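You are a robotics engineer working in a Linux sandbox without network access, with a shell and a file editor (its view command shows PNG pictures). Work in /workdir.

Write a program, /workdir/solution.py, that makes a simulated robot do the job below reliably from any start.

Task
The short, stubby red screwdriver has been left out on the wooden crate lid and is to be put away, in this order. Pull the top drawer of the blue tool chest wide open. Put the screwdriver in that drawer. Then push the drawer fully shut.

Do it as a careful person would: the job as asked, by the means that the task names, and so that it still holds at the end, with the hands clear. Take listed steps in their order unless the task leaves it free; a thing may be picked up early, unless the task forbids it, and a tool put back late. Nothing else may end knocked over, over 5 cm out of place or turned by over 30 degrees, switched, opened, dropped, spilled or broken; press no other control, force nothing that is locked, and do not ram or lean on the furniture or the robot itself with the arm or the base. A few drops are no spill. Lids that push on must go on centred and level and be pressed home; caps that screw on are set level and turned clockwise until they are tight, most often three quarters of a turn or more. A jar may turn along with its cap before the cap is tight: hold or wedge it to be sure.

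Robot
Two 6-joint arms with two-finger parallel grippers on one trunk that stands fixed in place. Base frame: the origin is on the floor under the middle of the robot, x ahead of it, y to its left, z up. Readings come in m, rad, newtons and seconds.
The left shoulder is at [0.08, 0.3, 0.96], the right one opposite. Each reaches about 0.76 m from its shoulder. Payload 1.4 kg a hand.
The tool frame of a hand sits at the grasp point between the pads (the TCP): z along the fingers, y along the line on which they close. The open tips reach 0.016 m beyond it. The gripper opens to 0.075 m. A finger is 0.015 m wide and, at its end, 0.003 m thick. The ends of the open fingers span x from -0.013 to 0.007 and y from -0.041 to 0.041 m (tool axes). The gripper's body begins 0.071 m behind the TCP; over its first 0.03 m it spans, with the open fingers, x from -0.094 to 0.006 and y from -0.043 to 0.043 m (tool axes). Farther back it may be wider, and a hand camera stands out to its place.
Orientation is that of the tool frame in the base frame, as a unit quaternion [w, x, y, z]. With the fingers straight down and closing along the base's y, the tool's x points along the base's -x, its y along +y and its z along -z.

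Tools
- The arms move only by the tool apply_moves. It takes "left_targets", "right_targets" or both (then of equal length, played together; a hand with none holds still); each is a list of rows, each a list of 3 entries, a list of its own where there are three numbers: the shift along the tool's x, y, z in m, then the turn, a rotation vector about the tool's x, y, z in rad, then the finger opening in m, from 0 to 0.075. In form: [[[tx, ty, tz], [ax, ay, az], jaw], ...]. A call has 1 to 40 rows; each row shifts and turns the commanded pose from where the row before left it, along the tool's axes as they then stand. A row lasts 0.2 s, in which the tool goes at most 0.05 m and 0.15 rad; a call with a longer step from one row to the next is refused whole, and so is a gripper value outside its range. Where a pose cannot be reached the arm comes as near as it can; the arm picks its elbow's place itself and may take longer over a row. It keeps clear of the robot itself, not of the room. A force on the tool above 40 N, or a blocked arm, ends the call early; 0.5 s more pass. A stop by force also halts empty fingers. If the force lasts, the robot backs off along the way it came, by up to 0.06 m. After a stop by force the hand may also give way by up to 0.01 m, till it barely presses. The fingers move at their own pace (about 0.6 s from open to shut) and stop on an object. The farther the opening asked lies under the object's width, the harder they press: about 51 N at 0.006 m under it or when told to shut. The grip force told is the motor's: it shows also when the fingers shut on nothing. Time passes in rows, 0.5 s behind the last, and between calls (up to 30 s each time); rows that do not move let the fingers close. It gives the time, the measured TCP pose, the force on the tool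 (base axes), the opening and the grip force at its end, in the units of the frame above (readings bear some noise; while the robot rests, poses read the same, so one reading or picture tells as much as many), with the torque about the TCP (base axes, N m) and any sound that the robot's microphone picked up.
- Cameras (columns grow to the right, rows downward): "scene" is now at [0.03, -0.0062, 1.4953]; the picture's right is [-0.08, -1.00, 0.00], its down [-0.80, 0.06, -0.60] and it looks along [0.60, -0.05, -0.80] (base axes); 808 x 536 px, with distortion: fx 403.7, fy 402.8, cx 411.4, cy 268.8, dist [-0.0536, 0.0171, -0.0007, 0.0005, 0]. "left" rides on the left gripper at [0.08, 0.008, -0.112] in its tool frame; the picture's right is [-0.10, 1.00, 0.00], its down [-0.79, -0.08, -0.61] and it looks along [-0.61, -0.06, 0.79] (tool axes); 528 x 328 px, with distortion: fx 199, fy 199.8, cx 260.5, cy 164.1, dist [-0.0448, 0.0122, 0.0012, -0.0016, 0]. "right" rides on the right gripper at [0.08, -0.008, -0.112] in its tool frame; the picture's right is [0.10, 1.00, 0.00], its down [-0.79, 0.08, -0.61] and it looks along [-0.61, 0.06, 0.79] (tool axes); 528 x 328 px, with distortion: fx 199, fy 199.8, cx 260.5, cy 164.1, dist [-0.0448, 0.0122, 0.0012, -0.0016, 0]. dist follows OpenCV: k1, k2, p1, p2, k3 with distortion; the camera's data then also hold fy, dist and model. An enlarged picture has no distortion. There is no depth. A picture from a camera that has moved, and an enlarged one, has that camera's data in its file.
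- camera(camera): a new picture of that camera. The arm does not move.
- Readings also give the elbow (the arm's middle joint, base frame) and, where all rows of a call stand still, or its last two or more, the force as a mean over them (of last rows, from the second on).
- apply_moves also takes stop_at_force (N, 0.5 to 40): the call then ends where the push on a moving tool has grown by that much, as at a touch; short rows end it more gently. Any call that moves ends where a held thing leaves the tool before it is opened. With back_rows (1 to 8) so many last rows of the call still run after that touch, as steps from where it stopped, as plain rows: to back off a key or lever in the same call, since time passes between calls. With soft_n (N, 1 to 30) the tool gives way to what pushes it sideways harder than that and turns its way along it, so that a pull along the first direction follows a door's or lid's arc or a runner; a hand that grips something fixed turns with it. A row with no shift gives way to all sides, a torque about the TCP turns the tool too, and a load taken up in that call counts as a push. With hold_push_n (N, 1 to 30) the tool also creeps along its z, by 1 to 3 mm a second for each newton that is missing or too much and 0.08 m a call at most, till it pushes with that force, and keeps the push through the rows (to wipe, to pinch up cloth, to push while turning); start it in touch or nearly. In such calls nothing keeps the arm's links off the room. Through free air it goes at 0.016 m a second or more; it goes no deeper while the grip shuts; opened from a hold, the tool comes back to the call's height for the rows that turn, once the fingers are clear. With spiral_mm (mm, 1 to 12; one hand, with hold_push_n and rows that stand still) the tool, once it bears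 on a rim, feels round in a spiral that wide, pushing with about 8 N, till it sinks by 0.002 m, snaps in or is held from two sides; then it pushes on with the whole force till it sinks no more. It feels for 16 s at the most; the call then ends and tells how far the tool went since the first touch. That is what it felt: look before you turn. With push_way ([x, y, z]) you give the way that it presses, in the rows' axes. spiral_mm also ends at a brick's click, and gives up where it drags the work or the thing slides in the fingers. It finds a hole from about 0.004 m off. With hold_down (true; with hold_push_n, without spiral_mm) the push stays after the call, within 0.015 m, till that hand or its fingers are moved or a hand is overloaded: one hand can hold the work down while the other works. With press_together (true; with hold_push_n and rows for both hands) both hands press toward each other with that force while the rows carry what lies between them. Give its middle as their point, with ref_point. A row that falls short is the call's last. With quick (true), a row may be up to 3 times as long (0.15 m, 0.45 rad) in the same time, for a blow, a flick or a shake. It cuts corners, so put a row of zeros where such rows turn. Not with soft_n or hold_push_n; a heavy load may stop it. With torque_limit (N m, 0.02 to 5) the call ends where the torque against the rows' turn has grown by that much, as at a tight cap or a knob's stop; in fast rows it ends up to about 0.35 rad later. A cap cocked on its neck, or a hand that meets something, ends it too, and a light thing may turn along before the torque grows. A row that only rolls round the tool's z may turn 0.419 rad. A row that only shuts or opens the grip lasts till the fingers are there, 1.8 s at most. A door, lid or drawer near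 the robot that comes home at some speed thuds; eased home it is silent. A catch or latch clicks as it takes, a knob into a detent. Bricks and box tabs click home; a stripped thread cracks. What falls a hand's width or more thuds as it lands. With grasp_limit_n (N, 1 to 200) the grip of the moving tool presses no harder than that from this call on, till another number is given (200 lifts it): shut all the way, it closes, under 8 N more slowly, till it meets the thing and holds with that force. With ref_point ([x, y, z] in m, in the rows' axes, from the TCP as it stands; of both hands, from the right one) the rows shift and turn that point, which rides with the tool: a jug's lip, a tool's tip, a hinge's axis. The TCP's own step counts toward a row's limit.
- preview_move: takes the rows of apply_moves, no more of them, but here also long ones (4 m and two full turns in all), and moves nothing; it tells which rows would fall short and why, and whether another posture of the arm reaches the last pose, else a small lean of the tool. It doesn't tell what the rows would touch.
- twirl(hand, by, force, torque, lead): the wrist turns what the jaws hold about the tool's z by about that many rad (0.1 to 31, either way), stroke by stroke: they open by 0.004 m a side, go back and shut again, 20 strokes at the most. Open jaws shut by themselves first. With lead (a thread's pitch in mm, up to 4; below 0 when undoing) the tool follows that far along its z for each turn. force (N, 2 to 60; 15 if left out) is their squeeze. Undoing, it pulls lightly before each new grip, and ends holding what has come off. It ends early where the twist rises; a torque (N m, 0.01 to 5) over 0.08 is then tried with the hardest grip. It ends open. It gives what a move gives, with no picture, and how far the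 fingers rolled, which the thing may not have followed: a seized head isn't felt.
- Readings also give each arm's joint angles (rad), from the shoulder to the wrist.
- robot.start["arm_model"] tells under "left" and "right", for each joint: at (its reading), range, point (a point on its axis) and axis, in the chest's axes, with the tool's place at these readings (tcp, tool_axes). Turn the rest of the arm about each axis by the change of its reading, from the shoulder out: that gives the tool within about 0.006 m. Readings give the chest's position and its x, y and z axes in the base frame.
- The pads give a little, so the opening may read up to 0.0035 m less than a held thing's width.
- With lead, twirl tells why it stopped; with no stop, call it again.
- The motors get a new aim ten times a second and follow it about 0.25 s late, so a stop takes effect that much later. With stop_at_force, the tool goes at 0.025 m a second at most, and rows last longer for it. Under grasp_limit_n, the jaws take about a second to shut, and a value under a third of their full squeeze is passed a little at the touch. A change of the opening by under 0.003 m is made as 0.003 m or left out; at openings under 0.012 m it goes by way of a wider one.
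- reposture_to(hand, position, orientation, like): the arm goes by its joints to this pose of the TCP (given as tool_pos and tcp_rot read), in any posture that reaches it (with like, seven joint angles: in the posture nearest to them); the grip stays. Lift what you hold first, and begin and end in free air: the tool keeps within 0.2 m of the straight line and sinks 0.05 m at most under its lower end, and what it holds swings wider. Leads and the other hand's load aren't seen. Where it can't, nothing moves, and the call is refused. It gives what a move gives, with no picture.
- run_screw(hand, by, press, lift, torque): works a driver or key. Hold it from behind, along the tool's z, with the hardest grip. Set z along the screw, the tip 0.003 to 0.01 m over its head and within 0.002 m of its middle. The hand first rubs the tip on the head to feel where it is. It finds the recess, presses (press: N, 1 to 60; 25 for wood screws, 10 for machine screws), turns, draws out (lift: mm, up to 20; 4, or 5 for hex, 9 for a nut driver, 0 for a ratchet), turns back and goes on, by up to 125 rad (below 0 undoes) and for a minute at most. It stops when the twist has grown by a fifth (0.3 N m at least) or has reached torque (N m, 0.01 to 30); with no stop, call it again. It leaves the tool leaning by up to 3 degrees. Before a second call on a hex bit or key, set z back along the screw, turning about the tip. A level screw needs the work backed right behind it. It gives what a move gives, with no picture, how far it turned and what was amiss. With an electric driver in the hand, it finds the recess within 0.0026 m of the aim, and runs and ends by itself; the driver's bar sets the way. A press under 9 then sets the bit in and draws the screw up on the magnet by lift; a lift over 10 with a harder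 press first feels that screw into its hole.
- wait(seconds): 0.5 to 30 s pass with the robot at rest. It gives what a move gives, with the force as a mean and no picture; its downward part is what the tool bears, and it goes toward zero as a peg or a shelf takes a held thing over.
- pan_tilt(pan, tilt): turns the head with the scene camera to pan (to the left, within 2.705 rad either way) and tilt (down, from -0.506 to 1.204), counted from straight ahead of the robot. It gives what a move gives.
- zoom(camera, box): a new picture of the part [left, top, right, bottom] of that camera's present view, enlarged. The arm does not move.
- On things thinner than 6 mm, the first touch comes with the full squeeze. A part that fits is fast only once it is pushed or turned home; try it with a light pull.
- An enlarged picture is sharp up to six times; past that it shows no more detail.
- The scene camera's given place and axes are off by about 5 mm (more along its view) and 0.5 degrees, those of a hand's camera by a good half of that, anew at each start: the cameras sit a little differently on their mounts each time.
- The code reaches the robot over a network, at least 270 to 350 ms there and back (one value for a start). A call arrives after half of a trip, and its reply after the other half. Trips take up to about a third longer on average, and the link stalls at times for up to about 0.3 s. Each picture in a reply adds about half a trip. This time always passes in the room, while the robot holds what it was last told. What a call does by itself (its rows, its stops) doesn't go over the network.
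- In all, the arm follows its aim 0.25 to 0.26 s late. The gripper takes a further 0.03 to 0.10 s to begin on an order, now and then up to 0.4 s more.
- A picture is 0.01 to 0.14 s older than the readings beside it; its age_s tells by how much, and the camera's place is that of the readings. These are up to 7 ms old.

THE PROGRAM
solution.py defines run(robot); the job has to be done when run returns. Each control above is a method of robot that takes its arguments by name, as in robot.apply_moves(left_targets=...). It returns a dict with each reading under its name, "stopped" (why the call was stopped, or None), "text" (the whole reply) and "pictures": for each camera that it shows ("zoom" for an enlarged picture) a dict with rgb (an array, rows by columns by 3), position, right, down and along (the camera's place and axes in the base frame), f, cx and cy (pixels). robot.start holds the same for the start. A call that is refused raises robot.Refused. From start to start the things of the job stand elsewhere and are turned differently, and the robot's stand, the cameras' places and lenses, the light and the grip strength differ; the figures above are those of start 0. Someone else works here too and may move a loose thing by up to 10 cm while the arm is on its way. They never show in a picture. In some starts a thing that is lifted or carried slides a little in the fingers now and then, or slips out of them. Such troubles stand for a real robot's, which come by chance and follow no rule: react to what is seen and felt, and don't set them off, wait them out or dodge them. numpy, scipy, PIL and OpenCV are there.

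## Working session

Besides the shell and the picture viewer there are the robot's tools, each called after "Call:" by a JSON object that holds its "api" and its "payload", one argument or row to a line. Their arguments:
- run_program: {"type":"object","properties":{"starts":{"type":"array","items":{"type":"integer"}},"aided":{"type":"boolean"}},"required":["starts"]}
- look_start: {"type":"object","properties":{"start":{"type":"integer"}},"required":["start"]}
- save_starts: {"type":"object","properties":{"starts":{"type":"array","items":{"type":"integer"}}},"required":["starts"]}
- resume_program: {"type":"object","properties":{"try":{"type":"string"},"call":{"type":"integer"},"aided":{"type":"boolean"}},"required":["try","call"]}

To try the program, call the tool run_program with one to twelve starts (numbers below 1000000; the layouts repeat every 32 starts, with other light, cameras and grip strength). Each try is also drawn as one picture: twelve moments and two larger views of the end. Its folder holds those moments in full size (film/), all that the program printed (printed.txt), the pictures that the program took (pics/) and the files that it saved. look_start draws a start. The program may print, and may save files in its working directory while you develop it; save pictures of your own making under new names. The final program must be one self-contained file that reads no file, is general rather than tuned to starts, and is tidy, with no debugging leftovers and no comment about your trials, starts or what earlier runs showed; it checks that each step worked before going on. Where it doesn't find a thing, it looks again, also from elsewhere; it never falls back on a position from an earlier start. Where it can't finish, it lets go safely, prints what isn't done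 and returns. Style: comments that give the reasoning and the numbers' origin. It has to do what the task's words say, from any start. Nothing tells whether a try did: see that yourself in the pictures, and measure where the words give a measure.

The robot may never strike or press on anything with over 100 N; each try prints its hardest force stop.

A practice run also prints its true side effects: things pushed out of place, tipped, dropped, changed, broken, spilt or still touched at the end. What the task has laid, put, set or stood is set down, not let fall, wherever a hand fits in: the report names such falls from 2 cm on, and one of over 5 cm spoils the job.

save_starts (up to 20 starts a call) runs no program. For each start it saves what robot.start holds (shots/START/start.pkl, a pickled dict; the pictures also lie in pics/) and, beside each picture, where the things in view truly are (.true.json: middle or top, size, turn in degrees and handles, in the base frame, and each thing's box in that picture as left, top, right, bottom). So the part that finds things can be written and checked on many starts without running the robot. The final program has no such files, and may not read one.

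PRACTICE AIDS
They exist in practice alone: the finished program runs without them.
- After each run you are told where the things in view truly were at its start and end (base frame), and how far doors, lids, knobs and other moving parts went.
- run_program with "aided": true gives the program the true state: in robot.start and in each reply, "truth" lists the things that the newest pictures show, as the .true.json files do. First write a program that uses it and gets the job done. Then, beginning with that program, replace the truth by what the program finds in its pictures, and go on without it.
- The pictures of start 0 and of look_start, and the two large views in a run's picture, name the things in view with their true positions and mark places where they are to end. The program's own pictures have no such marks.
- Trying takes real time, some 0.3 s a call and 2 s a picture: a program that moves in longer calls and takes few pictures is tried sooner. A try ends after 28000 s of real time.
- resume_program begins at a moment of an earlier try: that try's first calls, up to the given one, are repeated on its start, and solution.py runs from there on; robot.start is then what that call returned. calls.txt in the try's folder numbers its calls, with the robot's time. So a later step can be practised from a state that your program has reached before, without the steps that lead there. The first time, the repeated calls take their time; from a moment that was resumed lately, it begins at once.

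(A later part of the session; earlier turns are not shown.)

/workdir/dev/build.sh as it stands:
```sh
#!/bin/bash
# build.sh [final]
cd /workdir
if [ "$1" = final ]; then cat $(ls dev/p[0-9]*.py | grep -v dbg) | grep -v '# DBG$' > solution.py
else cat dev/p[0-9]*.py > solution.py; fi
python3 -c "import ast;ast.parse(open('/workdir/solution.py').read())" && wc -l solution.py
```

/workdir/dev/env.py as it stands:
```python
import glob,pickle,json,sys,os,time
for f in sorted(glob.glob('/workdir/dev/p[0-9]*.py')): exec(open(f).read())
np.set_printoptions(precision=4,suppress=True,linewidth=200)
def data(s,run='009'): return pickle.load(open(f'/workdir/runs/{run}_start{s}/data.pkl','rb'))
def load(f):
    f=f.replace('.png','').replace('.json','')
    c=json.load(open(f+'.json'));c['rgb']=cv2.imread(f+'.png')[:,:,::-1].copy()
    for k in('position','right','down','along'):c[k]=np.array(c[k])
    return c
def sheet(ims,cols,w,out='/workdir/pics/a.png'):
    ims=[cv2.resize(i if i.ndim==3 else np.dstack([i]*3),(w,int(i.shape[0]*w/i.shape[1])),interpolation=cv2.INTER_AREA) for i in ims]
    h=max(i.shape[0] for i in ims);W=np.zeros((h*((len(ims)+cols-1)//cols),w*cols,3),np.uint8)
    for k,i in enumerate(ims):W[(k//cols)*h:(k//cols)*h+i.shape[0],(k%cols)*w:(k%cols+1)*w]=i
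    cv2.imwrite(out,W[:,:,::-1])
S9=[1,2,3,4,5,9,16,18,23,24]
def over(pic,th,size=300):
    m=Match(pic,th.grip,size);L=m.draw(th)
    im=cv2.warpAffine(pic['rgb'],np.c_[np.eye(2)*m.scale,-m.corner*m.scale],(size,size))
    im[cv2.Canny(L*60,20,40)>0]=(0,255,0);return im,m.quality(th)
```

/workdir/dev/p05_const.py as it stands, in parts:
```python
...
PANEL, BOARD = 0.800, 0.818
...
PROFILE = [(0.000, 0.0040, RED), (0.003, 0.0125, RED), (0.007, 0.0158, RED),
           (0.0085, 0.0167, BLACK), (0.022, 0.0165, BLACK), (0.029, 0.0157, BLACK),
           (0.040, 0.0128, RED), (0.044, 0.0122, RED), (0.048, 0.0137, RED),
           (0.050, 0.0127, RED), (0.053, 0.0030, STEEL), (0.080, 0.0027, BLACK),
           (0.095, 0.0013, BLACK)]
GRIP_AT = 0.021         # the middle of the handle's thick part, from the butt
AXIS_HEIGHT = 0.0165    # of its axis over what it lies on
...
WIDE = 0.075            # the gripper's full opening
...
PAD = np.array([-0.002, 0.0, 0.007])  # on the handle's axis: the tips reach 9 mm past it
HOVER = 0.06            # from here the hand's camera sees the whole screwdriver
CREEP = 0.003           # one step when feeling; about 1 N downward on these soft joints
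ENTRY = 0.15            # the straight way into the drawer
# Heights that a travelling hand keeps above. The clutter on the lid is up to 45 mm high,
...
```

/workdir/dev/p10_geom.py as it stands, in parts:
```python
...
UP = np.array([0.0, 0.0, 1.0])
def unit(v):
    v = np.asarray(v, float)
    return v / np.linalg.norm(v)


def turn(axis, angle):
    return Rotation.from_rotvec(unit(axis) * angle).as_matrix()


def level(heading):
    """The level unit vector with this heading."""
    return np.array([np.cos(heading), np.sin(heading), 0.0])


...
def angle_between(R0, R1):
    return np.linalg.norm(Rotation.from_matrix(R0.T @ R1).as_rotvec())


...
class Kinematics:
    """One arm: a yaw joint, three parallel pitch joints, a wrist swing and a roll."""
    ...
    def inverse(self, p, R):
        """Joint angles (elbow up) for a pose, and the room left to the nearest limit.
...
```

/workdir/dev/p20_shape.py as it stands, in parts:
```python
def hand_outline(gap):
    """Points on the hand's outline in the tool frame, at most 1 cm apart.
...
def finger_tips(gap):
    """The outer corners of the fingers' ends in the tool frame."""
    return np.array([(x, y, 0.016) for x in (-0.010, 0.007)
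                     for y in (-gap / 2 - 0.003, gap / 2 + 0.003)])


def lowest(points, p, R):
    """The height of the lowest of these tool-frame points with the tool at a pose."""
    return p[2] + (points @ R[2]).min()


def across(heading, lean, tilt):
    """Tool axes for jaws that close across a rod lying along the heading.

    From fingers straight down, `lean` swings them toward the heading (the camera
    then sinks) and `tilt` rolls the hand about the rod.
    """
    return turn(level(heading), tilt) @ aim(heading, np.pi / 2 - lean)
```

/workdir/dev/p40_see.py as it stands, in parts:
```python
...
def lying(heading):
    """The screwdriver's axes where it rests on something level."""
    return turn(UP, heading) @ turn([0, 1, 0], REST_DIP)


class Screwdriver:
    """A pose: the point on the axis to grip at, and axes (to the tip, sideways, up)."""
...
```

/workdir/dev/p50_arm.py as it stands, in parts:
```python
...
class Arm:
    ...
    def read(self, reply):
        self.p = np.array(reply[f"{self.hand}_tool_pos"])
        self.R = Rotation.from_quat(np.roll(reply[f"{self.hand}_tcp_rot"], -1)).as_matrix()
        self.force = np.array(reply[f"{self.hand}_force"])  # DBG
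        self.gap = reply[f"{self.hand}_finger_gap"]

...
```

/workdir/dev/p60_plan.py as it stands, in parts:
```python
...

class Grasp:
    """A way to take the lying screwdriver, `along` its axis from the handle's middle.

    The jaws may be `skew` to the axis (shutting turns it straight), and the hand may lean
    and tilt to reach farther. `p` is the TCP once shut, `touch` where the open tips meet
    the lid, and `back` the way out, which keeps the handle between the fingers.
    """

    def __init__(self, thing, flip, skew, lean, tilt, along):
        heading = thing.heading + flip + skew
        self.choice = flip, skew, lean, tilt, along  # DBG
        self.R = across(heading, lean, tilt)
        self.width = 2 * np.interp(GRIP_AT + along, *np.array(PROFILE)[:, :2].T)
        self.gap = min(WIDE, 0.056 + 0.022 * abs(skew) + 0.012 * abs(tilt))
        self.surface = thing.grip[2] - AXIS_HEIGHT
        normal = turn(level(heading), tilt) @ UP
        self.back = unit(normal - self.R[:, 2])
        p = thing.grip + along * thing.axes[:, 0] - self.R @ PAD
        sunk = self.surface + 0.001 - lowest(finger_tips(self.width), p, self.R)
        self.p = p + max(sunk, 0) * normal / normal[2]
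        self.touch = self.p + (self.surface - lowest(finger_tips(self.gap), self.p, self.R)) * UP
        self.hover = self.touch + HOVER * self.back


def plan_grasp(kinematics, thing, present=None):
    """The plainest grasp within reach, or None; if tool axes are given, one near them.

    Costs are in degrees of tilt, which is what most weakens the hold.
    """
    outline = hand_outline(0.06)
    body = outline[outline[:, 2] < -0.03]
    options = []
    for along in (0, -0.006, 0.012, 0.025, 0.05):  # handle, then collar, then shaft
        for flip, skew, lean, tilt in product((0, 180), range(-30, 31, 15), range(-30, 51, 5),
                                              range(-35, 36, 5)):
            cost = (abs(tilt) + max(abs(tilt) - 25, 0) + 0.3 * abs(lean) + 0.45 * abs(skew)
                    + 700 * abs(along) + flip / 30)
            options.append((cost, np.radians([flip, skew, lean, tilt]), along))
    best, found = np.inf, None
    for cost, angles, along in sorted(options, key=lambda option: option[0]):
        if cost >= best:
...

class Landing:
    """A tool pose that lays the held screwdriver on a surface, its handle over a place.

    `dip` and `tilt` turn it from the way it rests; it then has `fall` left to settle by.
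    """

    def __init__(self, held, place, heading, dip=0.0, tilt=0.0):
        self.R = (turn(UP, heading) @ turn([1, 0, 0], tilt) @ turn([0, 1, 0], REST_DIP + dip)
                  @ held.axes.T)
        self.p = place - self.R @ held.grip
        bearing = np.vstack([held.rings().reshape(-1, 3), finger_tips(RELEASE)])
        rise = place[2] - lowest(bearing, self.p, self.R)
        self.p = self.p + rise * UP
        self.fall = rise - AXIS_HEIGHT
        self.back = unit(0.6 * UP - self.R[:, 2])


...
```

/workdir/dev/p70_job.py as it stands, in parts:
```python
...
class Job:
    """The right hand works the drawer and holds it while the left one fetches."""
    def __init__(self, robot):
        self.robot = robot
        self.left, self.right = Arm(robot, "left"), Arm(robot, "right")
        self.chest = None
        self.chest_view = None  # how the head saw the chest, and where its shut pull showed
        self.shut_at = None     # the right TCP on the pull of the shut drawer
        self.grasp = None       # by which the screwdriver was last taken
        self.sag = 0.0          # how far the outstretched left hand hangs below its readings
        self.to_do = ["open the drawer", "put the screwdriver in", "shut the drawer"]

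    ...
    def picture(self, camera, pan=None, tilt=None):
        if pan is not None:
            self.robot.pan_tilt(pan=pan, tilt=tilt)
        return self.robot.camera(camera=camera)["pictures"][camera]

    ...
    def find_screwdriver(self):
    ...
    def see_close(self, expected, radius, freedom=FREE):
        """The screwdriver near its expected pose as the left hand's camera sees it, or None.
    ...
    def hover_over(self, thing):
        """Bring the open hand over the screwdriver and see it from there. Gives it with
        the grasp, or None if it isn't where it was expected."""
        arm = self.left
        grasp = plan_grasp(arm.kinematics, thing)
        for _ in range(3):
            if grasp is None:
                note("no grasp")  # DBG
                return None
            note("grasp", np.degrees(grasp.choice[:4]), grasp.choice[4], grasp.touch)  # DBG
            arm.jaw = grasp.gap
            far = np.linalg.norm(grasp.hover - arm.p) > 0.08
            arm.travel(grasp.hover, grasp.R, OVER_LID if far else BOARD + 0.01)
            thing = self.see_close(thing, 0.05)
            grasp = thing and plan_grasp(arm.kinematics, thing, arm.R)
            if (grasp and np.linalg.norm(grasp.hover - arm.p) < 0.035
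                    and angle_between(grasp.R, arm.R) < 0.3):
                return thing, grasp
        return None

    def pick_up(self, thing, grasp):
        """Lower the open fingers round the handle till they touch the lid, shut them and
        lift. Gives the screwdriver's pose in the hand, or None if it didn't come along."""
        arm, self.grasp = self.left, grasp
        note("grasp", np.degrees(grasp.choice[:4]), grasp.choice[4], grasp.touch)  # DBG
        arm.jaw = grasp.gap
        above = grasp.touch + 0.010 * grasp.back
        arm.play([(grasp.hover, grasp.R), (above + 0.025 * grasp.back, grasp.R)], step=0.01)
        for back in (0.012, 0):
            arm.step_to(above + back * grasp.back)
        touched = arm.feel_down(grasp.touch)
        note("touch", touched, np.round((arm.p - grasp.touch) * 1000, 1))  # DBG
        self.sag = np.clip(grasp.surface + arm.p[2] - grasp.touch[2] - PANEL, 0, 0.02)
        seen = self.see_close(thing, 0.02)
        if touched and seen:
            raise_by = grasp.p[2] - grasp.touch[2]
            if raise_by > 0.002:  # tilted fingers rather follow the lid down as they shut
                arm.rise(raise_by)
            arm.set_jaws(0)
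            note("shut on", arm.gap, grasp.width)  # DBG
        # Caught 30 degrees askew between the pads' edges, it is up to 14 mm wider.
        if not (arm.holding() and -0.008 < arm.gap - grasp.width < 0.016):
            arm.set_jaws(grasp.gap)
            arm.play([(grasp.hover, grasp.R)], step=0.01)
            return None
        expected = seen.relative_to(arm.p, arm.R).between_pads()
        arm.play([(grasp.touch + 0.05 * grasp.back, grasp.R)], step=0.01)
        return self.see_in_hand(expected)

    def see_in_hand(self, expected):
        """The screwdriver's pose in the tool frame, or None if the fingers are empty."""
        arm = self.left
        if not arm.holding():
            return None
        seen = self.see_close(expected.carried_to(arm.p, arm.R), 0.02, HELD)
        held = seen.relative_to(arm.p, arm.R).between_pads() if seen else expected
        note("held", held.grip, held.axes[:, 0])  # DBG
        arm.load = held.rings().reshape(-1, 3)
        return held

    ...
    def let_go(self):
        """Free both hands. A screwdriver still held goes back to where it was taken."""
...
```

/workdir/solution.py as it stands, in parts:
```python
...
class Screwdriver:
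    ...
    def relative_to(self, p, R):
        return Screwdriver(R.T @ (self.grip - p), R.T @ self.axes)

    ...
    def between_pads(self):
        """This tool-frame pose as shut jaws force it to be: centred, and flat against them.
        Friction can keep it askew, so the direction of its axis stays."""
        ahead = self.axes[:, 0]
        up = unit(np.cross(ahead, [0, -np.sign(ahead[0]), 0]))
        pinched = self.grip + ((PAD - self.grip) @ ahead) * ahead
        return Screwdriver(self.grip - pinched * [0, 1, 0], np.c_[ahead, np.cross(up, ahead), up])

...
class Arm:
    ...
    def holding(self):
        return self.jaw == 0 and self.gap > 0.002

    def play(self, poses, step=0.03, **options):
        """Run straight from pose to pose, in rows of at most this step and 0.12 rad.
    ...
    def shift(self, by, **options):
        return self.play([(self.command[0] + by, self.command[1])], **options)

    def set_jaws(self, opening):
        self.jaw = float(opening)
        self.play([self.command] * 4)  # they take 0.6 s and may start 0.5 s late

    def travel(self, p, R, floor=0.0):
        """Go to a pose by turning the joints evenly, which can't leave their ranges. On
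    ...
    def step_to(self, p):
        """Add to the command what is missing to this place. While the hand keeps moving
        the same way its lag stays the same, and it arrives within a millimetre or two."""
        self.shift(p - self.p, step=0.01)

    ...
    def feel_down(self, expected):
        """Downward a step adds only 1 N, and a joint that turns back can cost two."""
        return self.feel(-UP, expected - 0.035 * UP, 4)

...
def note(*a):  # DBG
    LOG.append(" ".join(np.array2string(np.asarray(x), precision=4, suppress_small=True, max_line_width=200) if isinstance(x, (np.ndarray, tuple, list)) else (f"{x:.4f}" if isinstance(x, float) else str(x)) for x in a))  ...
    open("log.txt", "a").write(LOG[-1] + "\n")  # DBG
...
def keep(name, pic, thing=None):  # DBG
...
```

```bash
cd /workdir; python3 - <<'EOF'
s=open('dev/p60_plan.py').read()
a=s.index('class Grasp:');b=s.index('class Landing:')
s=s[:a]+'''class Grasp:
    """A way to take the lying screwdriver, `along` its axis from the handle's middle.

    The jaws may be `skew` to the axis, and the hand may lean and tilt to reach farther.
    `p` is the TCP once shut, `touch` where the open tips meet the lid, and `back` the way
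    out, which keeps the screwdriver between the fingers.
    """

    def __init__(self, thing, flip, skew, lean, tilt, along):
        self.choice = flip, skew, lean, tilt, along
        # Past this tilt the lower finger has the handle only by the edge of its pad.
        self.firm = abs(tilt) < np.radians(36) and along < 0.02
        heading = thing.heading + flip + skew
        self.R = across(heading, lean, tilt)
        self.width = 2 * np.interp(GRIP_AT + along, *np.array(PROFILE)[:, :2].T)
        self.gap = min(WIDE, self.width + 0.023 + 0.022 * abs(skew) + 0.012 * abs(tilt))
        self.surface = thing.grip[2] - AXIS_HEIGHT
        normal = turn(level(heading), tilt) @ UP
        self.back = unit(normal - self.R[:, 2])
        p = thing.grip + along * thing.axes[:, 0] - self.R @ PAD
        sunk = self.surface + 0.001 - lowest(finger_tips(self.width), p, self.R)
        self.p = p + max(sunk, 0) * UP
        self.touch = self.p + (self.surface - lowest(finger_tips(self.gap), self.p, self.R)) * UP
        self.hover = self.touch + HOVER * unit(self.back + UP * (not self.firm))


def plan_grasp(kinematics, thing, missed, present=None):
    """The plainest grasp within reach, or None. It shuns the tool axes with which the
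    screwdriver was missed before, and keeps near the present ones if they are given.

    Costs are in degrees of tilt, which is what most weakens the hold.
    """
    outline = hand_outline(0.06)
    body = outline[outline[:, 2] < -0.03]
    margins = 0.08 * (0.016 - body[:, 2])  # the hand may be turned 5 degrees off its readings
    options = []
    for along, steepest in ((0, 55), (-0.008, 55), (0.012, 55), (0.04, 65), (0.055, 65)):
        for flip, skew, lean, tilt in product((0, 180), range(-30, 31, 15),
                                              [*range(-30, 30, 10), *range(30, 66, 5)],
                                              range(-steepest, steepest + 1, 5)):
            cost = (abs(tilt) + max(abs(tilt) - 25, 0) + 0.3 * abs(lean) + 0.45 * abs(skew)
                    + 700 * abs(along) + flip / 30)
            options.append((cost, np.radians([flip, skew, lean, tilt]), along))
    best, found = np.inf, None
    for cost, angles, along in sorted(options, key=lambda option: option[0]):
        if cost >= best:
            break
        grasp = Grasp(thing, *angles, along)
        room = kinematics.inverse(grasp.touch, grasp.R)[1]
        if room < 0.01:
            continue
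        room = min(room, kinematics.inverse(grasp.hover, grasp.R)[1] + 0.03)
        clear = (grasp.touch[2] + body @ grasp.R[2] - margins).min() - grasp.surface
        cost += 400 * max(0, 0.08 - room) + 1200 * max(0, BOARD - PANEL + 0.008 - clear)
        cost += 25 * sum(angle_between(R, grasp.R) < 0.35 for R in missed)
        if present is not None:
            cost += 15 * angle_between(present, grasp.R)
        if room > 0.01 and clear > 0 and cost < best:
            best, found = cost, grasp
    return found


'''+s[b:]
open('dev/p60_plan.py','w').write(s)
EOF
cat > dev/t32.py <<'EOF'
exec(open('/workdir/dev/env.py').read())
st=pickle.load(open('/workdir/shots/0/start.pkl','rb'))
K=Kinematics(st,'left')
base=np.array([*K.base[:2],.8165]);out=level(.2)
for r in (.56,.62,.66,.69,.72,.74,.755,.765):
    row=[];t=time.time()
    for phi in (0,30,60,90,120,150,180):
        g=plan_grasp(K,Screwdriver(base+r*out,lying(.2+np.radians(phi))),[])
        row.append('None'.ljust(24) if g is None else ('%3.0f %3.0f %3.0f %3.0f %3.0f'%(*np.degrees(g.choice[:4]),1000*g.choice[4])+' '+'wF'[int(g.firm)]+'|').ljust(24))
    print(r,''.join(row),'%.0fs'%(time.time()-t))
EOF
python3 dev/t32.py
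```

```text
0.56   0   0  20   0   0 F|    0   0  30   0   0 F|    0   0  35   0   0 F|    0   0   0 -15   0 F|    0   0 -20   0   0 F|  180   0  30   0   0 F|  180   0  20   0   0 F|   1s
0.62   0   0  35   0   0 F|    0   0  40   0   0 F|    0 -15  40  -5   0 F|    0   0   0 -25   0 F|    0   0 -10 -15  12 F|  180   0  40   0   0 F|  180   0  35   0   0 F|   1s
0.66   0   0  45   0   0 F|    0   0  45  -5   0 F|    0   0  35 -25   0 F|    0   0   0 -35   0 F|  180   0  35  25   0 F|  180   0  45   5   0 F|  180   0  45   0   0 F|   3s
0.69   0   0  50   0   0 F|    0   0  45 -20  -8 F|    0 -15  45 -25   0 F|    0  15   0 -40   0 w|  180  15  45  25   0 F|  180   0  45  25   0 F|  180   0  40   0  40 w|   7s
0.72   0 -30  50  30  -8 F|    0   0  50 -30  -8 F|    0 -15  50 -35   0 F|    0   0  10 -50   0 w|  180  15  50  35   0 F|  180   0  45  20  40 w|  180   0  45   0  55 w|   16s
0.74   0 -30  55  35  -8 F|    0   0  55 -35  -8 F|    0 -15  50 -45   0 w|    0 -15  30 -55   0 w|    0   0 -10 -55   0 w|  180   0  45  25  55 w|  180   0  50   0  55 w|   25s
0.755   0  30  55 -45  -8 w|    0   0  55 -50  -8 w|    0 -15  55 -50  -8 w|    0 -30  45 -55   0 w|  180  15  55  50  12 w|  180   0  50  25  55 w|  180  15  50 -20  55 w|   32s
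0.765   0 -30  60  55  -8 w|    0  15  55 -55  -8 w|    0 -15  60 -55  -8 w|  None                    180  15  55  55  12 w|  180   0  50  30  55 w|  180  30  50 -25  55 w|   37s
```

```bash
cd /workdir; python3 - <<'EOF'
s=open('dev/p60_plan.py').read()
s=s.replace('''        cost += 25 * sum(''','''        cost += 20 * (not grasp.firm) + 25 * sum(''')
open('dev/p60_plan.py','w').write(s)
s=open('dev/p70_job.py').read()
s=s.replace('''        self.sag = 0.0 ''','''        self.missed = []        # the tool axes of grasps that didn't catch it
        self.sag = 0.0 ''')
s=s.replace("plan_grasp(arm.kinematics, thing)","plan_grasp(arm.kinematics, thing, self.missed)")
s=s.replace("plan_grasp(arm.kinematics, thing, arm.R)","plan_grasp(arm.kinematics, thing, self.missed, arm.R)")
a=s.index('    def pick_up(');b=s.index('    def see_in_hand(')
s=s[:a]+'''    def close_on(self, thing, grasp):
        """Lower the open fingers round the screwdriver till they touch the lid, and shut
        them. Gives its pose in the tool frame if they have it."""
        arm, self.grasp = self.left, grasp
        note("grasp", np.degrees(grasp.choice[:4]), grasp.choice[4], grasp.touch)  # DBG
        arm.jaw = grasp.gap
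        above = grasp.touch + 0.010 * grasp.back / grasp.back[2]
        arm.play([(grasp.hover, grasp.R), (above + 0.025 * grasp.back, grasp.R)], step=0.01)
        for back in (0.012, 0):
            arm.step_to(above + back * grasp.back)
        touched = arm.feel_down(grasp.touch)
        note("touch", touched, np.round((arm.p - grasp.touch) * 1000, 1))  # DBG
        self.sag = np.clip(grasp.surface + arm.p[2] - grasp.touch[2] - PANEL, 0, 0.02)
        seen = self.see_close(thing, 0.02)
        if not (touched and seen):
            return None
        missing = (Grasp(seen, *grasp.choice).touch - arm.p) * [1, 1, 0]
        if np.linalg.norm(missing) > 0.005:
            arm.shift(missing, step=0.004)  # the tips slide the rest of the way on the lid
            note("slid", np.round(missing * 1000, 1), np.round((Grasp(seen, *grasp.choice).touch - arm.p) * 1000, 1))  # DBG
            keep("slid", self.picture("left"))  # DBG
        rise = grasp.p[2] - grasp.touch[2]
        if rise > 0.002:
            arm.rise(rise)
        elif rise < -0.006:  # the lower of two tilted fingers must follow the lid as it shuts
            arm.shift(rise * UP)
        arm.set_jaws(0)
        note("shut on", arm.gap, grasp.width)  # DBG
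        keep("shut", self.picture("left"))  # DBG
        # Caught 30 degrees askew between the pads' edges, it is up to 14 mm wider.
        if arm.holding() and (not grasp.firm or -0.008 < arm.gap - grasp.width < 0.016):
            return seen.relative_to(arm.p, arm.R).between_pads()
        return None

    def pick_up(self, thing, grasp):
        """Lift the screwdriver and give its pose in the hand, or None if it isn't there.
        A grasp that isn't firm only draws it along the lid, to where a firm one reaches."""
        arm = self.left
        held = self.close_on(thing, grasp)
        if held and grasp.firm:
            arm.play([(grasp.touch + 0.05 * grasp.back, grasp.R)], step=0.01)
            return self.see_in_hand(held)
        nearer = np.zeros(3)
        if held:
            out = (thing.grip - arm.kinematics.base) * [1, 1, 0]
            nearer = -max(np.linalg.norm(out) - EASY_REACH, 0.03) * unit(out)
            arm.shift(nearer, step=0.005)
            note("drawn", np.round(nearer * 1000), arm.gap)  # DBG
            keep("drawn", self.picture("left"))  # DBG
        else:
            self.missed.append(grasp.R)
        arm.set_jaws(grasp.gap)
        arm.play([(grasp.touch + nearer + 0.04 * grasp.back, grasp.R), (grasp.hover + nearer, grasp.R)], step=0.01)
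        return None

'''+s[b:]
open('dev/p70_job.py','w').write(s)
s=open('dev/p05_const.py').read()
s=s.replace('''ENTRY = 0.15 ''','''EASY_REACH = 0.65       # from the arm's yaw axis: a firm grasp reaches it however it lies
ENTRY = 0.15 ''')
open('dev/p05_const.py','w').write(s)
EOF
cat > dev/x_far.py <<'EOF'


def run(robot):
    """Test: far-style pinch at the present place, slide it out to r = FAR, then draw it back."""
    FAR = 0.755
    job = Job(robot)
    arm = job.left
    thing = job.find_screwdriver()
    found = None
    while not found:
        found = job.hover_over(thing)
        if not found:
            thing = job.find_screwdriver()
    thing = found[0]
    out = (thing.grip - arm.kinematics.base) * [1, 1, 0]
    push = (FAR - np.linalg.norm(out)) * unit(out)
    far = plan_grasp(arm.kinematics, Screwdriver(thing.grip + push, thing.axes), [])
    grasp = Grasp(thing, *far.choice)
    arm.jaw = grasp.gap
    arm.travel(grasp.hover, grasp.R, BOARD + 0.01)
    thing = job.see_close(thing, 0.05)
    grasp = Grasp(thing, *far.choice)
    held = job.close_on(thing, grasp)
    print("first", np.degrees(far.choice[:4]).round(), far.choice[4], "gap", arm.gap)
    arm.shift(push, step=0.005)
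    print("pushed", arm.gap)
    arm.set_jaws(grasp.gap)
    arm.play([(grasp.touch + push + 0.04 * grasp.back, grasp.R), (grasp.hover + push, grasp.R)], step=0.01)
    for _ in range(3):
        thing = job.find_screwdriver()
        r = np.linalg.norm((thing.grip - arm.kinematics.base)[:2])
        print("r %.3f heading %.0f" % (r, np.degrees(thing.heading)))
        if r < 0.68:
            break
        found = job.hover_over(thing)
        if found:
            print(np.degrees(found[1].choice[:4]).round(), found[1].choice[4], job.pick_up(*found) is not None)
            if arm.holding():
                job.let_go()
                break
EOF
dev/build.sh; cat dev/x_far.py >> solution.py
```

```text
1104 solution.py
```

Call:
{"api": "run_program", "payload": {
  "starts": [13,14,19,27]
}}

```text
start 13: the program ran to its end; ended at 197 s after 96 calls; force stops 0; side effects: none; picture: runs/015_start13/film.png
truly, at the start (base frame, m): top tool chest drawer middle [0.961, -0.26, 0.872], slid to 0.0 (shut 0.0, open 0.375); stubby screwdriver middle [0.7, 0.32, 0.816], turned 8.0 degrees
truly, at the end (base frame, m): top tool chest drawer middle [0.961, -0.26, 0.872], slid to 0.0 (shut 0.0, open 0.375); stubby screwdriver middle [0.851, 0.342, 0.814], turned -41.0 degrees; bronze bush middle [0.85, 0.4, 0.832], slid to 0.0 (shut 0.0, open 0.012); rod gland middle [0.85, 0.4, 0.815], turned -90.0 degrees; press ram middle [1.0, 0.4, 1.016], slid to -0.0 (shut 0.0, open 0.06); steel parts dish middle [0.78, 0.62, 0.821], turned -90.0 degrees; press button middle [0.977, 0.545, 0.869], slid to -0.0 (shut 0.0, open 0.006); brass blanking cap middle [0.985, 0.67, 0.868], turned -90.0 degrees; pressure switch middle [0.82, 0.74, 0.83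], turned -90.0 degrees; adjustable spanner middle [0.64, 0.75, 0.808], turned -65.0 degrees; leak test key middle [1.133, 0.538, 0.985], slid to -0.0 (shut 0.0, open 0.002); pressure knob middle [1.08, 0.617, 0.986], turned to 0.0 degrees (shut 0.0, open 270.0)
truly, parts that move: top tool chest drawer slides from 0 (shut) to 375 (open) mm: 0 at the start, 0 to 0 on the way, 0 at the end; bronze bush slides from 0 (shut) to 12 (open) mm: 0 at the start, 0 to 0 on the way, 0 at the end; press ram slides from 0 (shut) to 60 (open) mm: -0 at the start, -0 to -0 on the way, -0 at the end; press button slides from 0 (shut) to 6 (open) mm: -0 at the start, -0 to -0 on the way, -0 at the end; leak test key slides from 0 (shut) to 2 (open) mm: -0 at the start, -0 to -0 on the way, -0 at the end; pressure knob turns from 0 (shut) to 270 (open) degrees: 0 at the start, 0 to 0 on the way, 0 at the end
first [  0.  30.  55. -45.] -0.008 gap 0.075
pushed 0.0748
r 0.740 heading -6
[  0. -15.  55.  35.] -0.008 False
r 0.744 heading -14
[  0. -15.  55.  35.] -0.008 False
r 0.754 heading -27
[  0. -15.  45.  55.] 0 False

start 14: the program ran to its end; ended at 198 s after 82 calls; force stops 0; side effects: none; picture: runs/015_start14/film.png
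truly, at the start (base frame, m): top tool chest drawer middle [0.961, -0.26, 0.872], slid to 0.0 (shut 0.0, open 0.375); stubby screwdriver middle [0.65, 0.422, 0.816], turned 103.0 degrees
truly, at the end (base frame, m): top tool chest drawer middle [0.961, -0.26, 0.872], slid to 0.0 (shut 0.0, open 0.375); stubby screwdriver middle [0.799, 0.456, 0.816], turned 123.0 degrees; steel parts dish middle [0.784, 0.553, 0.821], turned -91.0 degrees; bronze bush middle [0.85, 0.4, 0.832], slid to 0.0 (shut 0.0, open 0.012); rod gland middle [0.85, 0.4, 0.815], turned -90.0 degrees; pressure switch middle [0.82, 0.671, 0.83], turned -90.0 degrees; adjustable spanner middle [0.64, 0.681, 0.808], turned -65.0 degrees; press button middle [0.977, 0.545, 0.869], slid to -0.0 (shut 0.0, open 0.006); brass blanking cap middle [0.985, 0.67, 0.868], turned -90.0 degrees; press ram middle [1.0, 0.4, 1.016], slid to -0.0 (shut 0.0, open 0.06); pressure knob middle [1.08, 0.617, 0.986], turned to 0.0 degrees (shut 0.0, open 270.0); leak test key middle [1.133, 0.538, 0.985], slid to -0.0 (shut 0.0, open 0.002); air valve middle [1.084, 0.677, 1.068], turned to -0.0 degrees (shut 0.0, open 90.0)
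truly, parts that move: top tool chest drawer slides from 0 (shut) to 375 (open) mm: 0 at the start, 0 to 0 on the way, 0 at the end; bronze bush slides from 0 (shut) to 12 (open) mm: 0 at the start, 0 to 0 on the way, 0 at the end; press button slides from 0 (shut) to 6 (open) mm: -0 at the start, -0 to -0 on the way, -0 at the end; press ram slides from 0 (shut) to 60 (open) mm: -0 at the start, -0 to -0 on the way, -0 at the end; pressure knob turns from 0 (shut) to 270 (open) degrees: 0 at the start, 0 to 0 on the way, 0 at the end; leak test key slides from 0 (shut) to 2 (open) mm: -0 at the start, -0 to -0 on the way, -0 at the end; air valve turns from 0 (shut) to 90 (open) degrees: -0 at the start, -0 to -0 on the way, -0 at the end
first [180.  30.  50.  55.] 0 gap 0.0312
pushed 0.0312
r 0.759 heading 125
[180. -30.  10.  60.] 0.055 False
r 0.759 heading 124
r 0.759 heading 124
[180. -30.  10.  60.] 0.055 False

start 19: the program ran to its end; ended at 84 s after 43 calls; force stops 0; side effects: none; picture: runs/015_start19/film.png
truly, at the start (base frame, m): top tool chest drawer middle [0.961, -0.21, 0.872], slid to 0.0 (shut 0.0, open 0.375); stubby screwdriver middle [0.69, 0.412, 0.816], turned 44.0 degrees
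truly, at the end (base frame, m): top tool chest drawer middle [0.961, -0.21, 0.872], slid to 0.0 (shut 0.0, open 0.375); stubby screwdriver middle [0.83, 0.416, 0.814], turned 110.0 degrees; rag middle [0.399, 0.92, 0.829], its own corners [[0.413, 0.928, 0.818], [0.494, 0.861, 0.821], [0.348, 0.827, 0.855], [0.314, 0.978, 0.821]], 50% lying open
truly, parts that move: top tool chest drawer slides from 0 (shut) to 375 (open) mm: 0 at the start, 0 to 0 on the way, 0 at the end; bronze bush slides from 0 (shut) to 12 (open) mm: 0 at the start, 0 to 0 on the way, 0 at the end; press ram slides from 0 (shut) to 60 (open) mm: -0 at the start, -0 to -0 on the way, -0 at the end; press button slides from 0 (shut) to 6 (open) mm: -0 at the start, -0 to -0 on the way, -0 at the end; leak test key slides from 0 (shut) to 2 (open) mm: -0 at the start, -0 to -0 on the way, -0 at the end; pressure knob turns from 0 (shut) to 270 (open) degrees: 0 at the start, 0 to 0 on the way, 0 at the end
first [  0.   0.  55. -45.] -0.008 gap 0.0
pushed 0.0
r 0.795 heading 120
r 0.795 heading 120
r 0.795 heading 120

start 27: the program ran to its end; ended at 159 s after 86 calls; force stops 1, the hardest at 40 N; side effects: none; picture: runs/015_start27/film.png
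truly, at the start (base frame, m): top tool chest drawer middle [0.961, -0.26, 0.872], slid to 0.0 (shut 0.0, open 0.375); stubby screwdriver middle [0.703, 0.421, 0.816], turned 83.0 degrees
truly, at the end (base frame, m): top tool chest drawer middle [0.961, -0.26, 0.872], slid to 0.0 (shut 0.0, open 0.375); stubby screwdriver middle [0.845, 0.446, 0.817], turned 56.0 degrees; rag middle [0.399, 0.87, 0.829], its own corners [[0.413, 0.878, 0.818], [0.494, 0.811, 0.821], [0.348, 0.777, 0.855], [0.314, 0.928, 0.821]], 50% lying open
truly, parts that move: top tool chest drawer slides from 0 (shut) to 375 (open) mm: 0 at the start, 0 to 0 on the way, 0 at the end; bronze bush slides from 0 (shut) to 12 (open) mm: 0 at the start, 0 to 0 on the way, 0 at the end; press button slides from 0 (shut) to 6 (open) mm: -0 at the start, -0 to -0 on the way, -0 at the end; press ram slides from 0 (shut) to 60 (open) mm: -0 at the start, -0 to -0 on the way, -0 at the end; pressure knob turns from 0 (shut) to 270 (open) degrees: 0 at the start, 0 to 0 on the way, 0 at the end; leak test key slides from 0 (shut) to 2 (open) mm: -0 at the start, -0 to -0 on the way, -0 at the end; air valve turns from 0 (shut) to 90 (open) degrees: -0 at the start, -0 to -0 on the way, -0 at the end
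first [  0. -30.  55. -50.] -0.008 gap 0.0
pushed 0.0
r 0.687 heading 100
[  0. -30.  40. -35.] 0 False
r 0.753 heading 57
[  0.   0.  55. -55.] 0 False
r 0.777 heading 57
```

```bash
cd /workdir; ls; ls dev; cat dev/build.sh; cat dev/lg.sh; wc -l dev/p*.py
```

```text
dev
pics
runs
shots
solution.py
start0
build.sh
cam.py
env.py
kin.py
lg.sh
mont.py
p00_head.py
p05_const.py
p10_geom.py
p20_shape.py
p30_cam.py
p40_see.py
p50_arm.py
p60_plan.py
p65_dbg.py
p70_job.py
t1.py
t10.py
t11.py
t12.py
t13.py
t14.py
t15.py
t16.py
t17.py
t18.py
t19.py
t2.py
t20.py
t21.py
t22.py
t23.py
t24.py
t25.py
t26.py
t27.py
t28.py
t29.py
t3.py
t30.py
t31.py
t32.py
t4.py
t5.py
t6.py
t7.py
t8.py
t9.py
u.py
vs.py
x_drag.py
x_far.py
x_regrasp.py
#!/bin/bash
# build.sh [final]
cd /workdir
if [ "$1" = final ]; then cat $(ls dev/p[0-9]*.py | grep -v dbg) | grep -v '# DBG$' > solution.py
else cat dev/p[0-9]*.py > solution.py; fi
python3 -c "import ast;ast.parse(open('/workdir/solution.py').read())" && wc -l solution.py
#!/bin/bash
# notes and unusual stops only
for d in "$@"; do echo "== $d"; grep -v -E '^ +[lr] t.*gap [0-9.]+ *$' $d/log.txt | grep -v -E 'rough chest|as much as was asked' | sed 's/  */ /g' | cut -c1-${W:-230}; done
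    7 dev/p00_head.py
   42 dev/p05_const.py
  107 dev/p10_geom.py
   50 dev/p20_shape.py
   40 dev/p30_cam.py
  242 dev/p40_see.py
  113 dev/p50_arm.py
  134 dev/p60_plan.py
   16 dev/p65_dbg.py
  353 dev/p70_job.py
 1104 total
```

```bash
cd /workdir; cat dev/p00_head.py dev/p05_const.py dev/p10_geom.py dev/p20_shape.py dev/p30_cam.py
```

```text
from itertools import product

import cv2
import numpy as np
from scipy.optimize import least_squares, minimize
from scipy.spatial.transform import Rotation

# ---------------------------------------------------------------- the things' sizes (m)

# Tool chest, measured on enlarged pictures and by touch. Each pull is an angle strip
# with a lip that hangs down; "the pull" below is the middle of the top lip's front.
PULL_HEIGHT = 0.912     # above the floor
PULL_LENGTH = 0.585
LIP_HEIGHT = 0.022
PULL_SPACING = 0.093    # from one drawer to the next
FACE_BEHIND = 0.028     # from the pull to the drawer's face
TRAVEL = 0.375          # from shut to the runners' stop
INSIDE_FRONT = 0.047    # from the pull to the drawer's inside
INSIDE_HALF_WIDTH = 0.304
DRAWER_FLOOR, SIDE_TOP, FRONT_TOP = 0.852, 0.916, 0.928

# Crate lid: a panel, framed by battens and a front board that stand 18 mm proud.
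PANEL, BOARD = 0.800, 0.818

# Screwdriver: rings as (distance from the butt, half width, colour up to the next ring).
RED, BLACK, STEEL = 1, 2, 3
PROFILE = [(0.000, 0.0040, RED), (0.003, 0.0125, RED), (0.007, 0.0158, RED),
           (0.0085, 0.0167, BLACK), (0.022, 0.0165, BLACK), (0.029, 0.0157, BLACK),
           (0.040, 0.0128, RED), (0.044, 0.0122, RED), (0.048, 0.0137, RED),
           (0.050, 0.0127, RED), (0.053, 0.0030, STEEL), (0.080, 0.0027, BLACK),
           (0.095, 0.0013, BLACK)]
GRIP_AT = 0.021         # the middle of the handle's thick part, from the butt
AXIS_HEIGHT = 0.0165    # of its axis over what it lies on
REST_DIP = np.radians(7)  # it lies on its taper, with the tip down
# What a fit to a picture keeps as it was guessed: height and slope, the range, or nothing.
LYING, HELD, FREE = "lying", "held", "free"

# The hand.
WIDE = 0.075            # the gripper's full opening
RELEASE = 0.044         # frees the 33 mm handle without spreading far
PAD = np.array([-0.002, 0.0, 0.007])  # on the handle's axis: the tips reach 9 mm past it
HOVER = 0.06            # from here the hand's camera sees the whole screwdriver
CREEP = 0.003           # one step when feeling; about 1 N downward on these soft joints
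EASY_REACH = 0.65       # from the arm's yaw axis: a firm grasp reaches it however it lies
ENTRY = 0.15            # the straight way into the drawer
# Heights that a travelling hand keeps above. The clutter on the lid is up to 45 mm high,
# and an outstretched hand can hang 40 mm below its command.
OVER_LID, OVER_RIM = PANEL + 0.085, FRONT_TOP + 0.045
ALL_WAYS = np.radians(np.arange(0, 360, 15))
# ---------------------------------------------------------------- geometry

UP = np.array([0.0, 0.0, 1.0])


def unit(v):
    v = np.asarray(v, float)
    return v / np.linalg.norm(v)


def turn(axis, angle):
    return Rotation.from_rotvec(unit(axis) * angle).as_matrix()


def level(heading):
    """The level unit vector with this heading."""
    return np.array([np.cos(heading), np.sin(heading), 0.0])


def wrap(angle):
    return (angle + np.pi) % (2 * np.pi) - np.pi


def angle_between(R0, R1):
    return np.linalg.norm(Rotation.from_matrix(R0.T @ R1).as_rotvec())


def descend(cost, start, step, **options):
    """A local minimum of a cost that has no useful gradient."""
    simplex = start + step * np.eye(len(start) + 1, len(start), -1)
    return minimize(cost, start, method="Nelder-Mead",
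                    options={"initial_simplex": simplex, "maxfev": 350, **options})


def aim(heading, pitch, roll=0.0):
    """Tool axes with the fingers along a heading, pitched below level and rolled.

    With no roll the jaws close level and the camera hangs below the hand.
    """
    ahead = np.array([[0, 0, 1], [0, 1, 0], [-1, 0, 0]], float)
    return turn(UP, heading) @ turn([0, 1, 0], pitch) @ ahead @ turn(UP, roll)


class Kinematics:
    """One arm: a yaw joint, three parallel pitch joints, a wrist swing and a roll."""

    def __init__(self, start, hand):
        model = start["arm_model"][hand]
        self.used = [i for i, a in enumerate(model["axis"]) if np.linalg.norm(a) > 0.5]
        origin, axes = np.array(start["chest position"]), np.array(start["chest axes"]).T
        self.at = np.array(model["at"])[self.used]
        self.range = np.array(model["range"])[self.used]
        self.points = np.array(model["point"])[self.used] @ axes.T + origin
        self.axes = np.array([unit(model["axis"][i]) for i in self.used]) @ axes.T
        self.tcp = axes @ np.array(model["tcp"]) + origin
        self.tool = Rotation.from_matrix(axes @ np.array(model["tool_axes"]).T).as_matrix()
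        # The link lengths are read off a posture that lies flat in the x-z plane.
        self.flat = np.array([0.0, *self.at[1:4], np.pi / 2, 0.0])
        p, R, points, axes = self.chain(self.flat)
        self.base, shoulder, elbow, wrist = points[:4]
        centre = points[5] + axes[5] * ((points[4] - points[5]) @ axes[5])
        self.centre_in_tool = R.T @ (centre - p)
        self.shoulder = shoulder - self.base
        links = np.array([elbow - shoulder, wrist - elbow, R[:, 2] * ((centre - wrist) @ R[:, 2])])
        self.lengths = np.linalg.norm(links, axis=1)
        self.slopes = np.arctan2(-links[:, 2], links[:, 0])
        self.signs = np.sign([axes[0][2], axes[4] @ R[:, 0], axes[5] @ R[:, 2]])

    def chain(self, q):
        R, shift, points, axes = np.eye(3), np.zeros(3), [], []
        for point, axis, change in zip(self.points, self.axes, q - self.at):
            points.append(R @ point + shift)
            axes.append(R @ axis)
            step = turn(axis, change)
            shift = shift + R @ (point - step @ point)
            R = R @ step
        return R @ self.tcp + shift, R @ self.tool, np.array(points), np.array(axes)

    def forward(self, q):
        return self.chain(q)[:2]

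    def inverse(self, p, R):
        """Joint angles (elbow up) for a pose, and the room left to the nearest limit.

        The room is in rad; 1 cm of unused arm's length counts as 0.1 rad.
        """
        centre = p + R @ self.centre_in_tool - self.base
        heading = np.arctan2(centre[1], centre[0])
        out = level(heading)
        side = np.array([-out[1], out[0], 0.0])
        swing = np.arcsin(np.clip(R[:, 2] @ side, -1, 1))
        slope = np.arctan2(-R[2, 2], R[:, 2] @ out)
        upper, fore, last = self.lengths
        x = centre @ out - self.shoulder[0] - last * np.cos(slope)
        z = centre[2] - self.shoulder[2] + last * np.sin(slope)
        span = np.hypot(x, z)
        bend = np.arccos(np.clip((span**2 - upper**2 - fore**2) / (2 * upper * fore), -1, 1))
        first = np.arctan2(-z, x) - np.arctan2(fore * np.sin(bend), upper + fore * np.cos(bend))
        hinge = -np.sin(slope) * out - np.cos(slope) * UP
        roll = np.arctan2(-(R[:, 1] @ hinge), R[:, 0] @ hinge)
        changes = np.array([first, first + bend, slope]) - self.slopes
        q = self.flat + [self.signs[0] * heading, changes[0], changes[1] - changes[0],
                         wrap(changes[2] - changes[1]), -self.signs[1] * swing,
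                         self.signs[2] * roll]
        room = min((q - self.range[:, 0]).min(), (self.range[:, 1] - q).min(),
                   10 * (upper + fore - span))
        return q, room


def hand_outline(gap):
    """Points on the hand's outline in the tool frame, at most 1 cm apart.

    The fingers' ends, the body and the camera's place are from the data sheet; the
    rest is measured on enlarged side views of the hand.
    """
    edges = []
    # x, z and thickness at the corners of a finger, which is a three-cornered plate
    corners = [(0.007, -0.066, 0.025), (0.007, -0.045, 0.025), (0.007, 0.016, 0.003),
               (-0.010, 0.016, 0.003), (-0.060, -0.037, 0.020), (-0.097, -0.048, 0.025),
               (-0.097, -0.066, 0.025)]
    for s in (-1, 1):
        edges.append([(x, s * (gap / 2 + thick), z) for x, z, thick in corners])
    for z in (-0.066, -0.090):  # the slide that carries the fingers
        edges.append([(0.006, -0.045, z), (0.006, 0.045, z), (-0.097, 0.045, z),
                      (-0.097, -0.045, z), (0.006, -0.045, z)])
    ring = np.linspace(0, 2 * np.pi, 9)
    for z, r in ((-0.11, 0.032), (-0.13, 0.032), (-0.15, 0.045), (-0.18, 0.06), (-0.22, 0.06)):
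        edges.append([(-0.044 + r * np.cos(a), r * np.sin(a), z) for a in ring])  # motor, wrist
    for y in (-0.018, 0.018):  # the camera and its stalk
        edges.append([(0.0, y / 2, -0.120), (0.070, y, -0.120), (0.085, y, -0.107),
                      (0.100, y, -0.122), (0.085, y, -0.137)])
    points = []
    for edge in edges:
        edge = np.array(edge)
        for a, b in zip(edge[:-1], edge[1:]):
            points.append(np.linspace(a, b, int(np.linalg.norm(b - a) / 0.01) + 2))
    return np.vstack(points)


def finger_tips(gap):
    """The outer corners of the fingers' ends in the tool frame."""
    return np.array([(x, y, 0.016) for x in (-0.010, 0.007)
                     for y in (-gap / 2 - 0.003, gap / 2 + 0.003)])


def lowest(points, p, R):
    """The height of the lowest of these tool-frame points with the tool at a pose."""
    return p[2] + (points @ R[2]).min()


def across(heading, lean, tilt):
    """Tool axes for jaws that close across a rod lying along the heading.

    From fingers straight down, `lean` swings them toward the heading (the camera
    then sinks) and `tilt` rolls the hand about the rod.
    """
    return turn(level(heading), tilt) @ aim(heading, np.pi / 2 - lean)


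# ---------------------------------------------------------------- cameras

def camera_axes(pic):
    return np.array([pic["right"], pic["down"], pic["along"]], float).T


def rays(pic, pixels):
    """Base-frame directions through pixels, scaled to one unit along the view."""
    matrix = np.array([[pic["f"], 0, pic["cx"]], [0, pic.get("fy", pic["f"]), pic["cy"]], [0, 0, 1]])
    flat = cv2.undistortPoints(np.asarray(pixels, float).reshape(-1, 1, 2), matrix,
                               np.asarray(pic.get("dist", np.zeros(5)), float)).reshape(-1, 2)
    return np.c_[flat, np.ones(len(flat))] @ camera_axes(pic).T


def at_height(pic, pixels, z):
    """Where the rays through pixels meet the level plane at this height."""
    d = rays(pic, pixels)
    return pic["position"] + d * ((z - pic["position"][2]) / d[:, 2:])


def project(pic, points):
    """Pixels of base-frame points; points far outside the view stay outside."""
    local = (np.asarray(points, float) - pic["position"]) @ camera_axes(pic)
    depth = np.maximum(local[..., 2], 1e-3)
    x, y = np.clip(local[..., 0] / depth, -3, 3), np.clip(local[..., 1] / depth, -3, 3)
    if "dist" in pic:
        k1, k2, p1, p2, k3 = pic["dist"]
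        r = x * x + y * y
        gain = 1 + r * (k1 + r * (k2 + r * k3))
        x, y = (x * gain + 2 * p1 * x * y + p2 * (r + 2 * x * x),
                y * gain + 2 * p2 * x * y + p1 * (r + 2 * y * y))
    return np.stack([pic["f"] * x + pic["cx"], pic.get("fy", pic["f"]) * y + pic["cy"]], -1)


def sample(pic, image, points):
    """The image's values where a 2-d grid of base-frame points shows; 0 outside it."""
    uv = project(pic, points).astype(np.float32)
    return cv2.remap(image, uv[..., 0], uv[..., 1], cv2.INTER_LINEAR)
```

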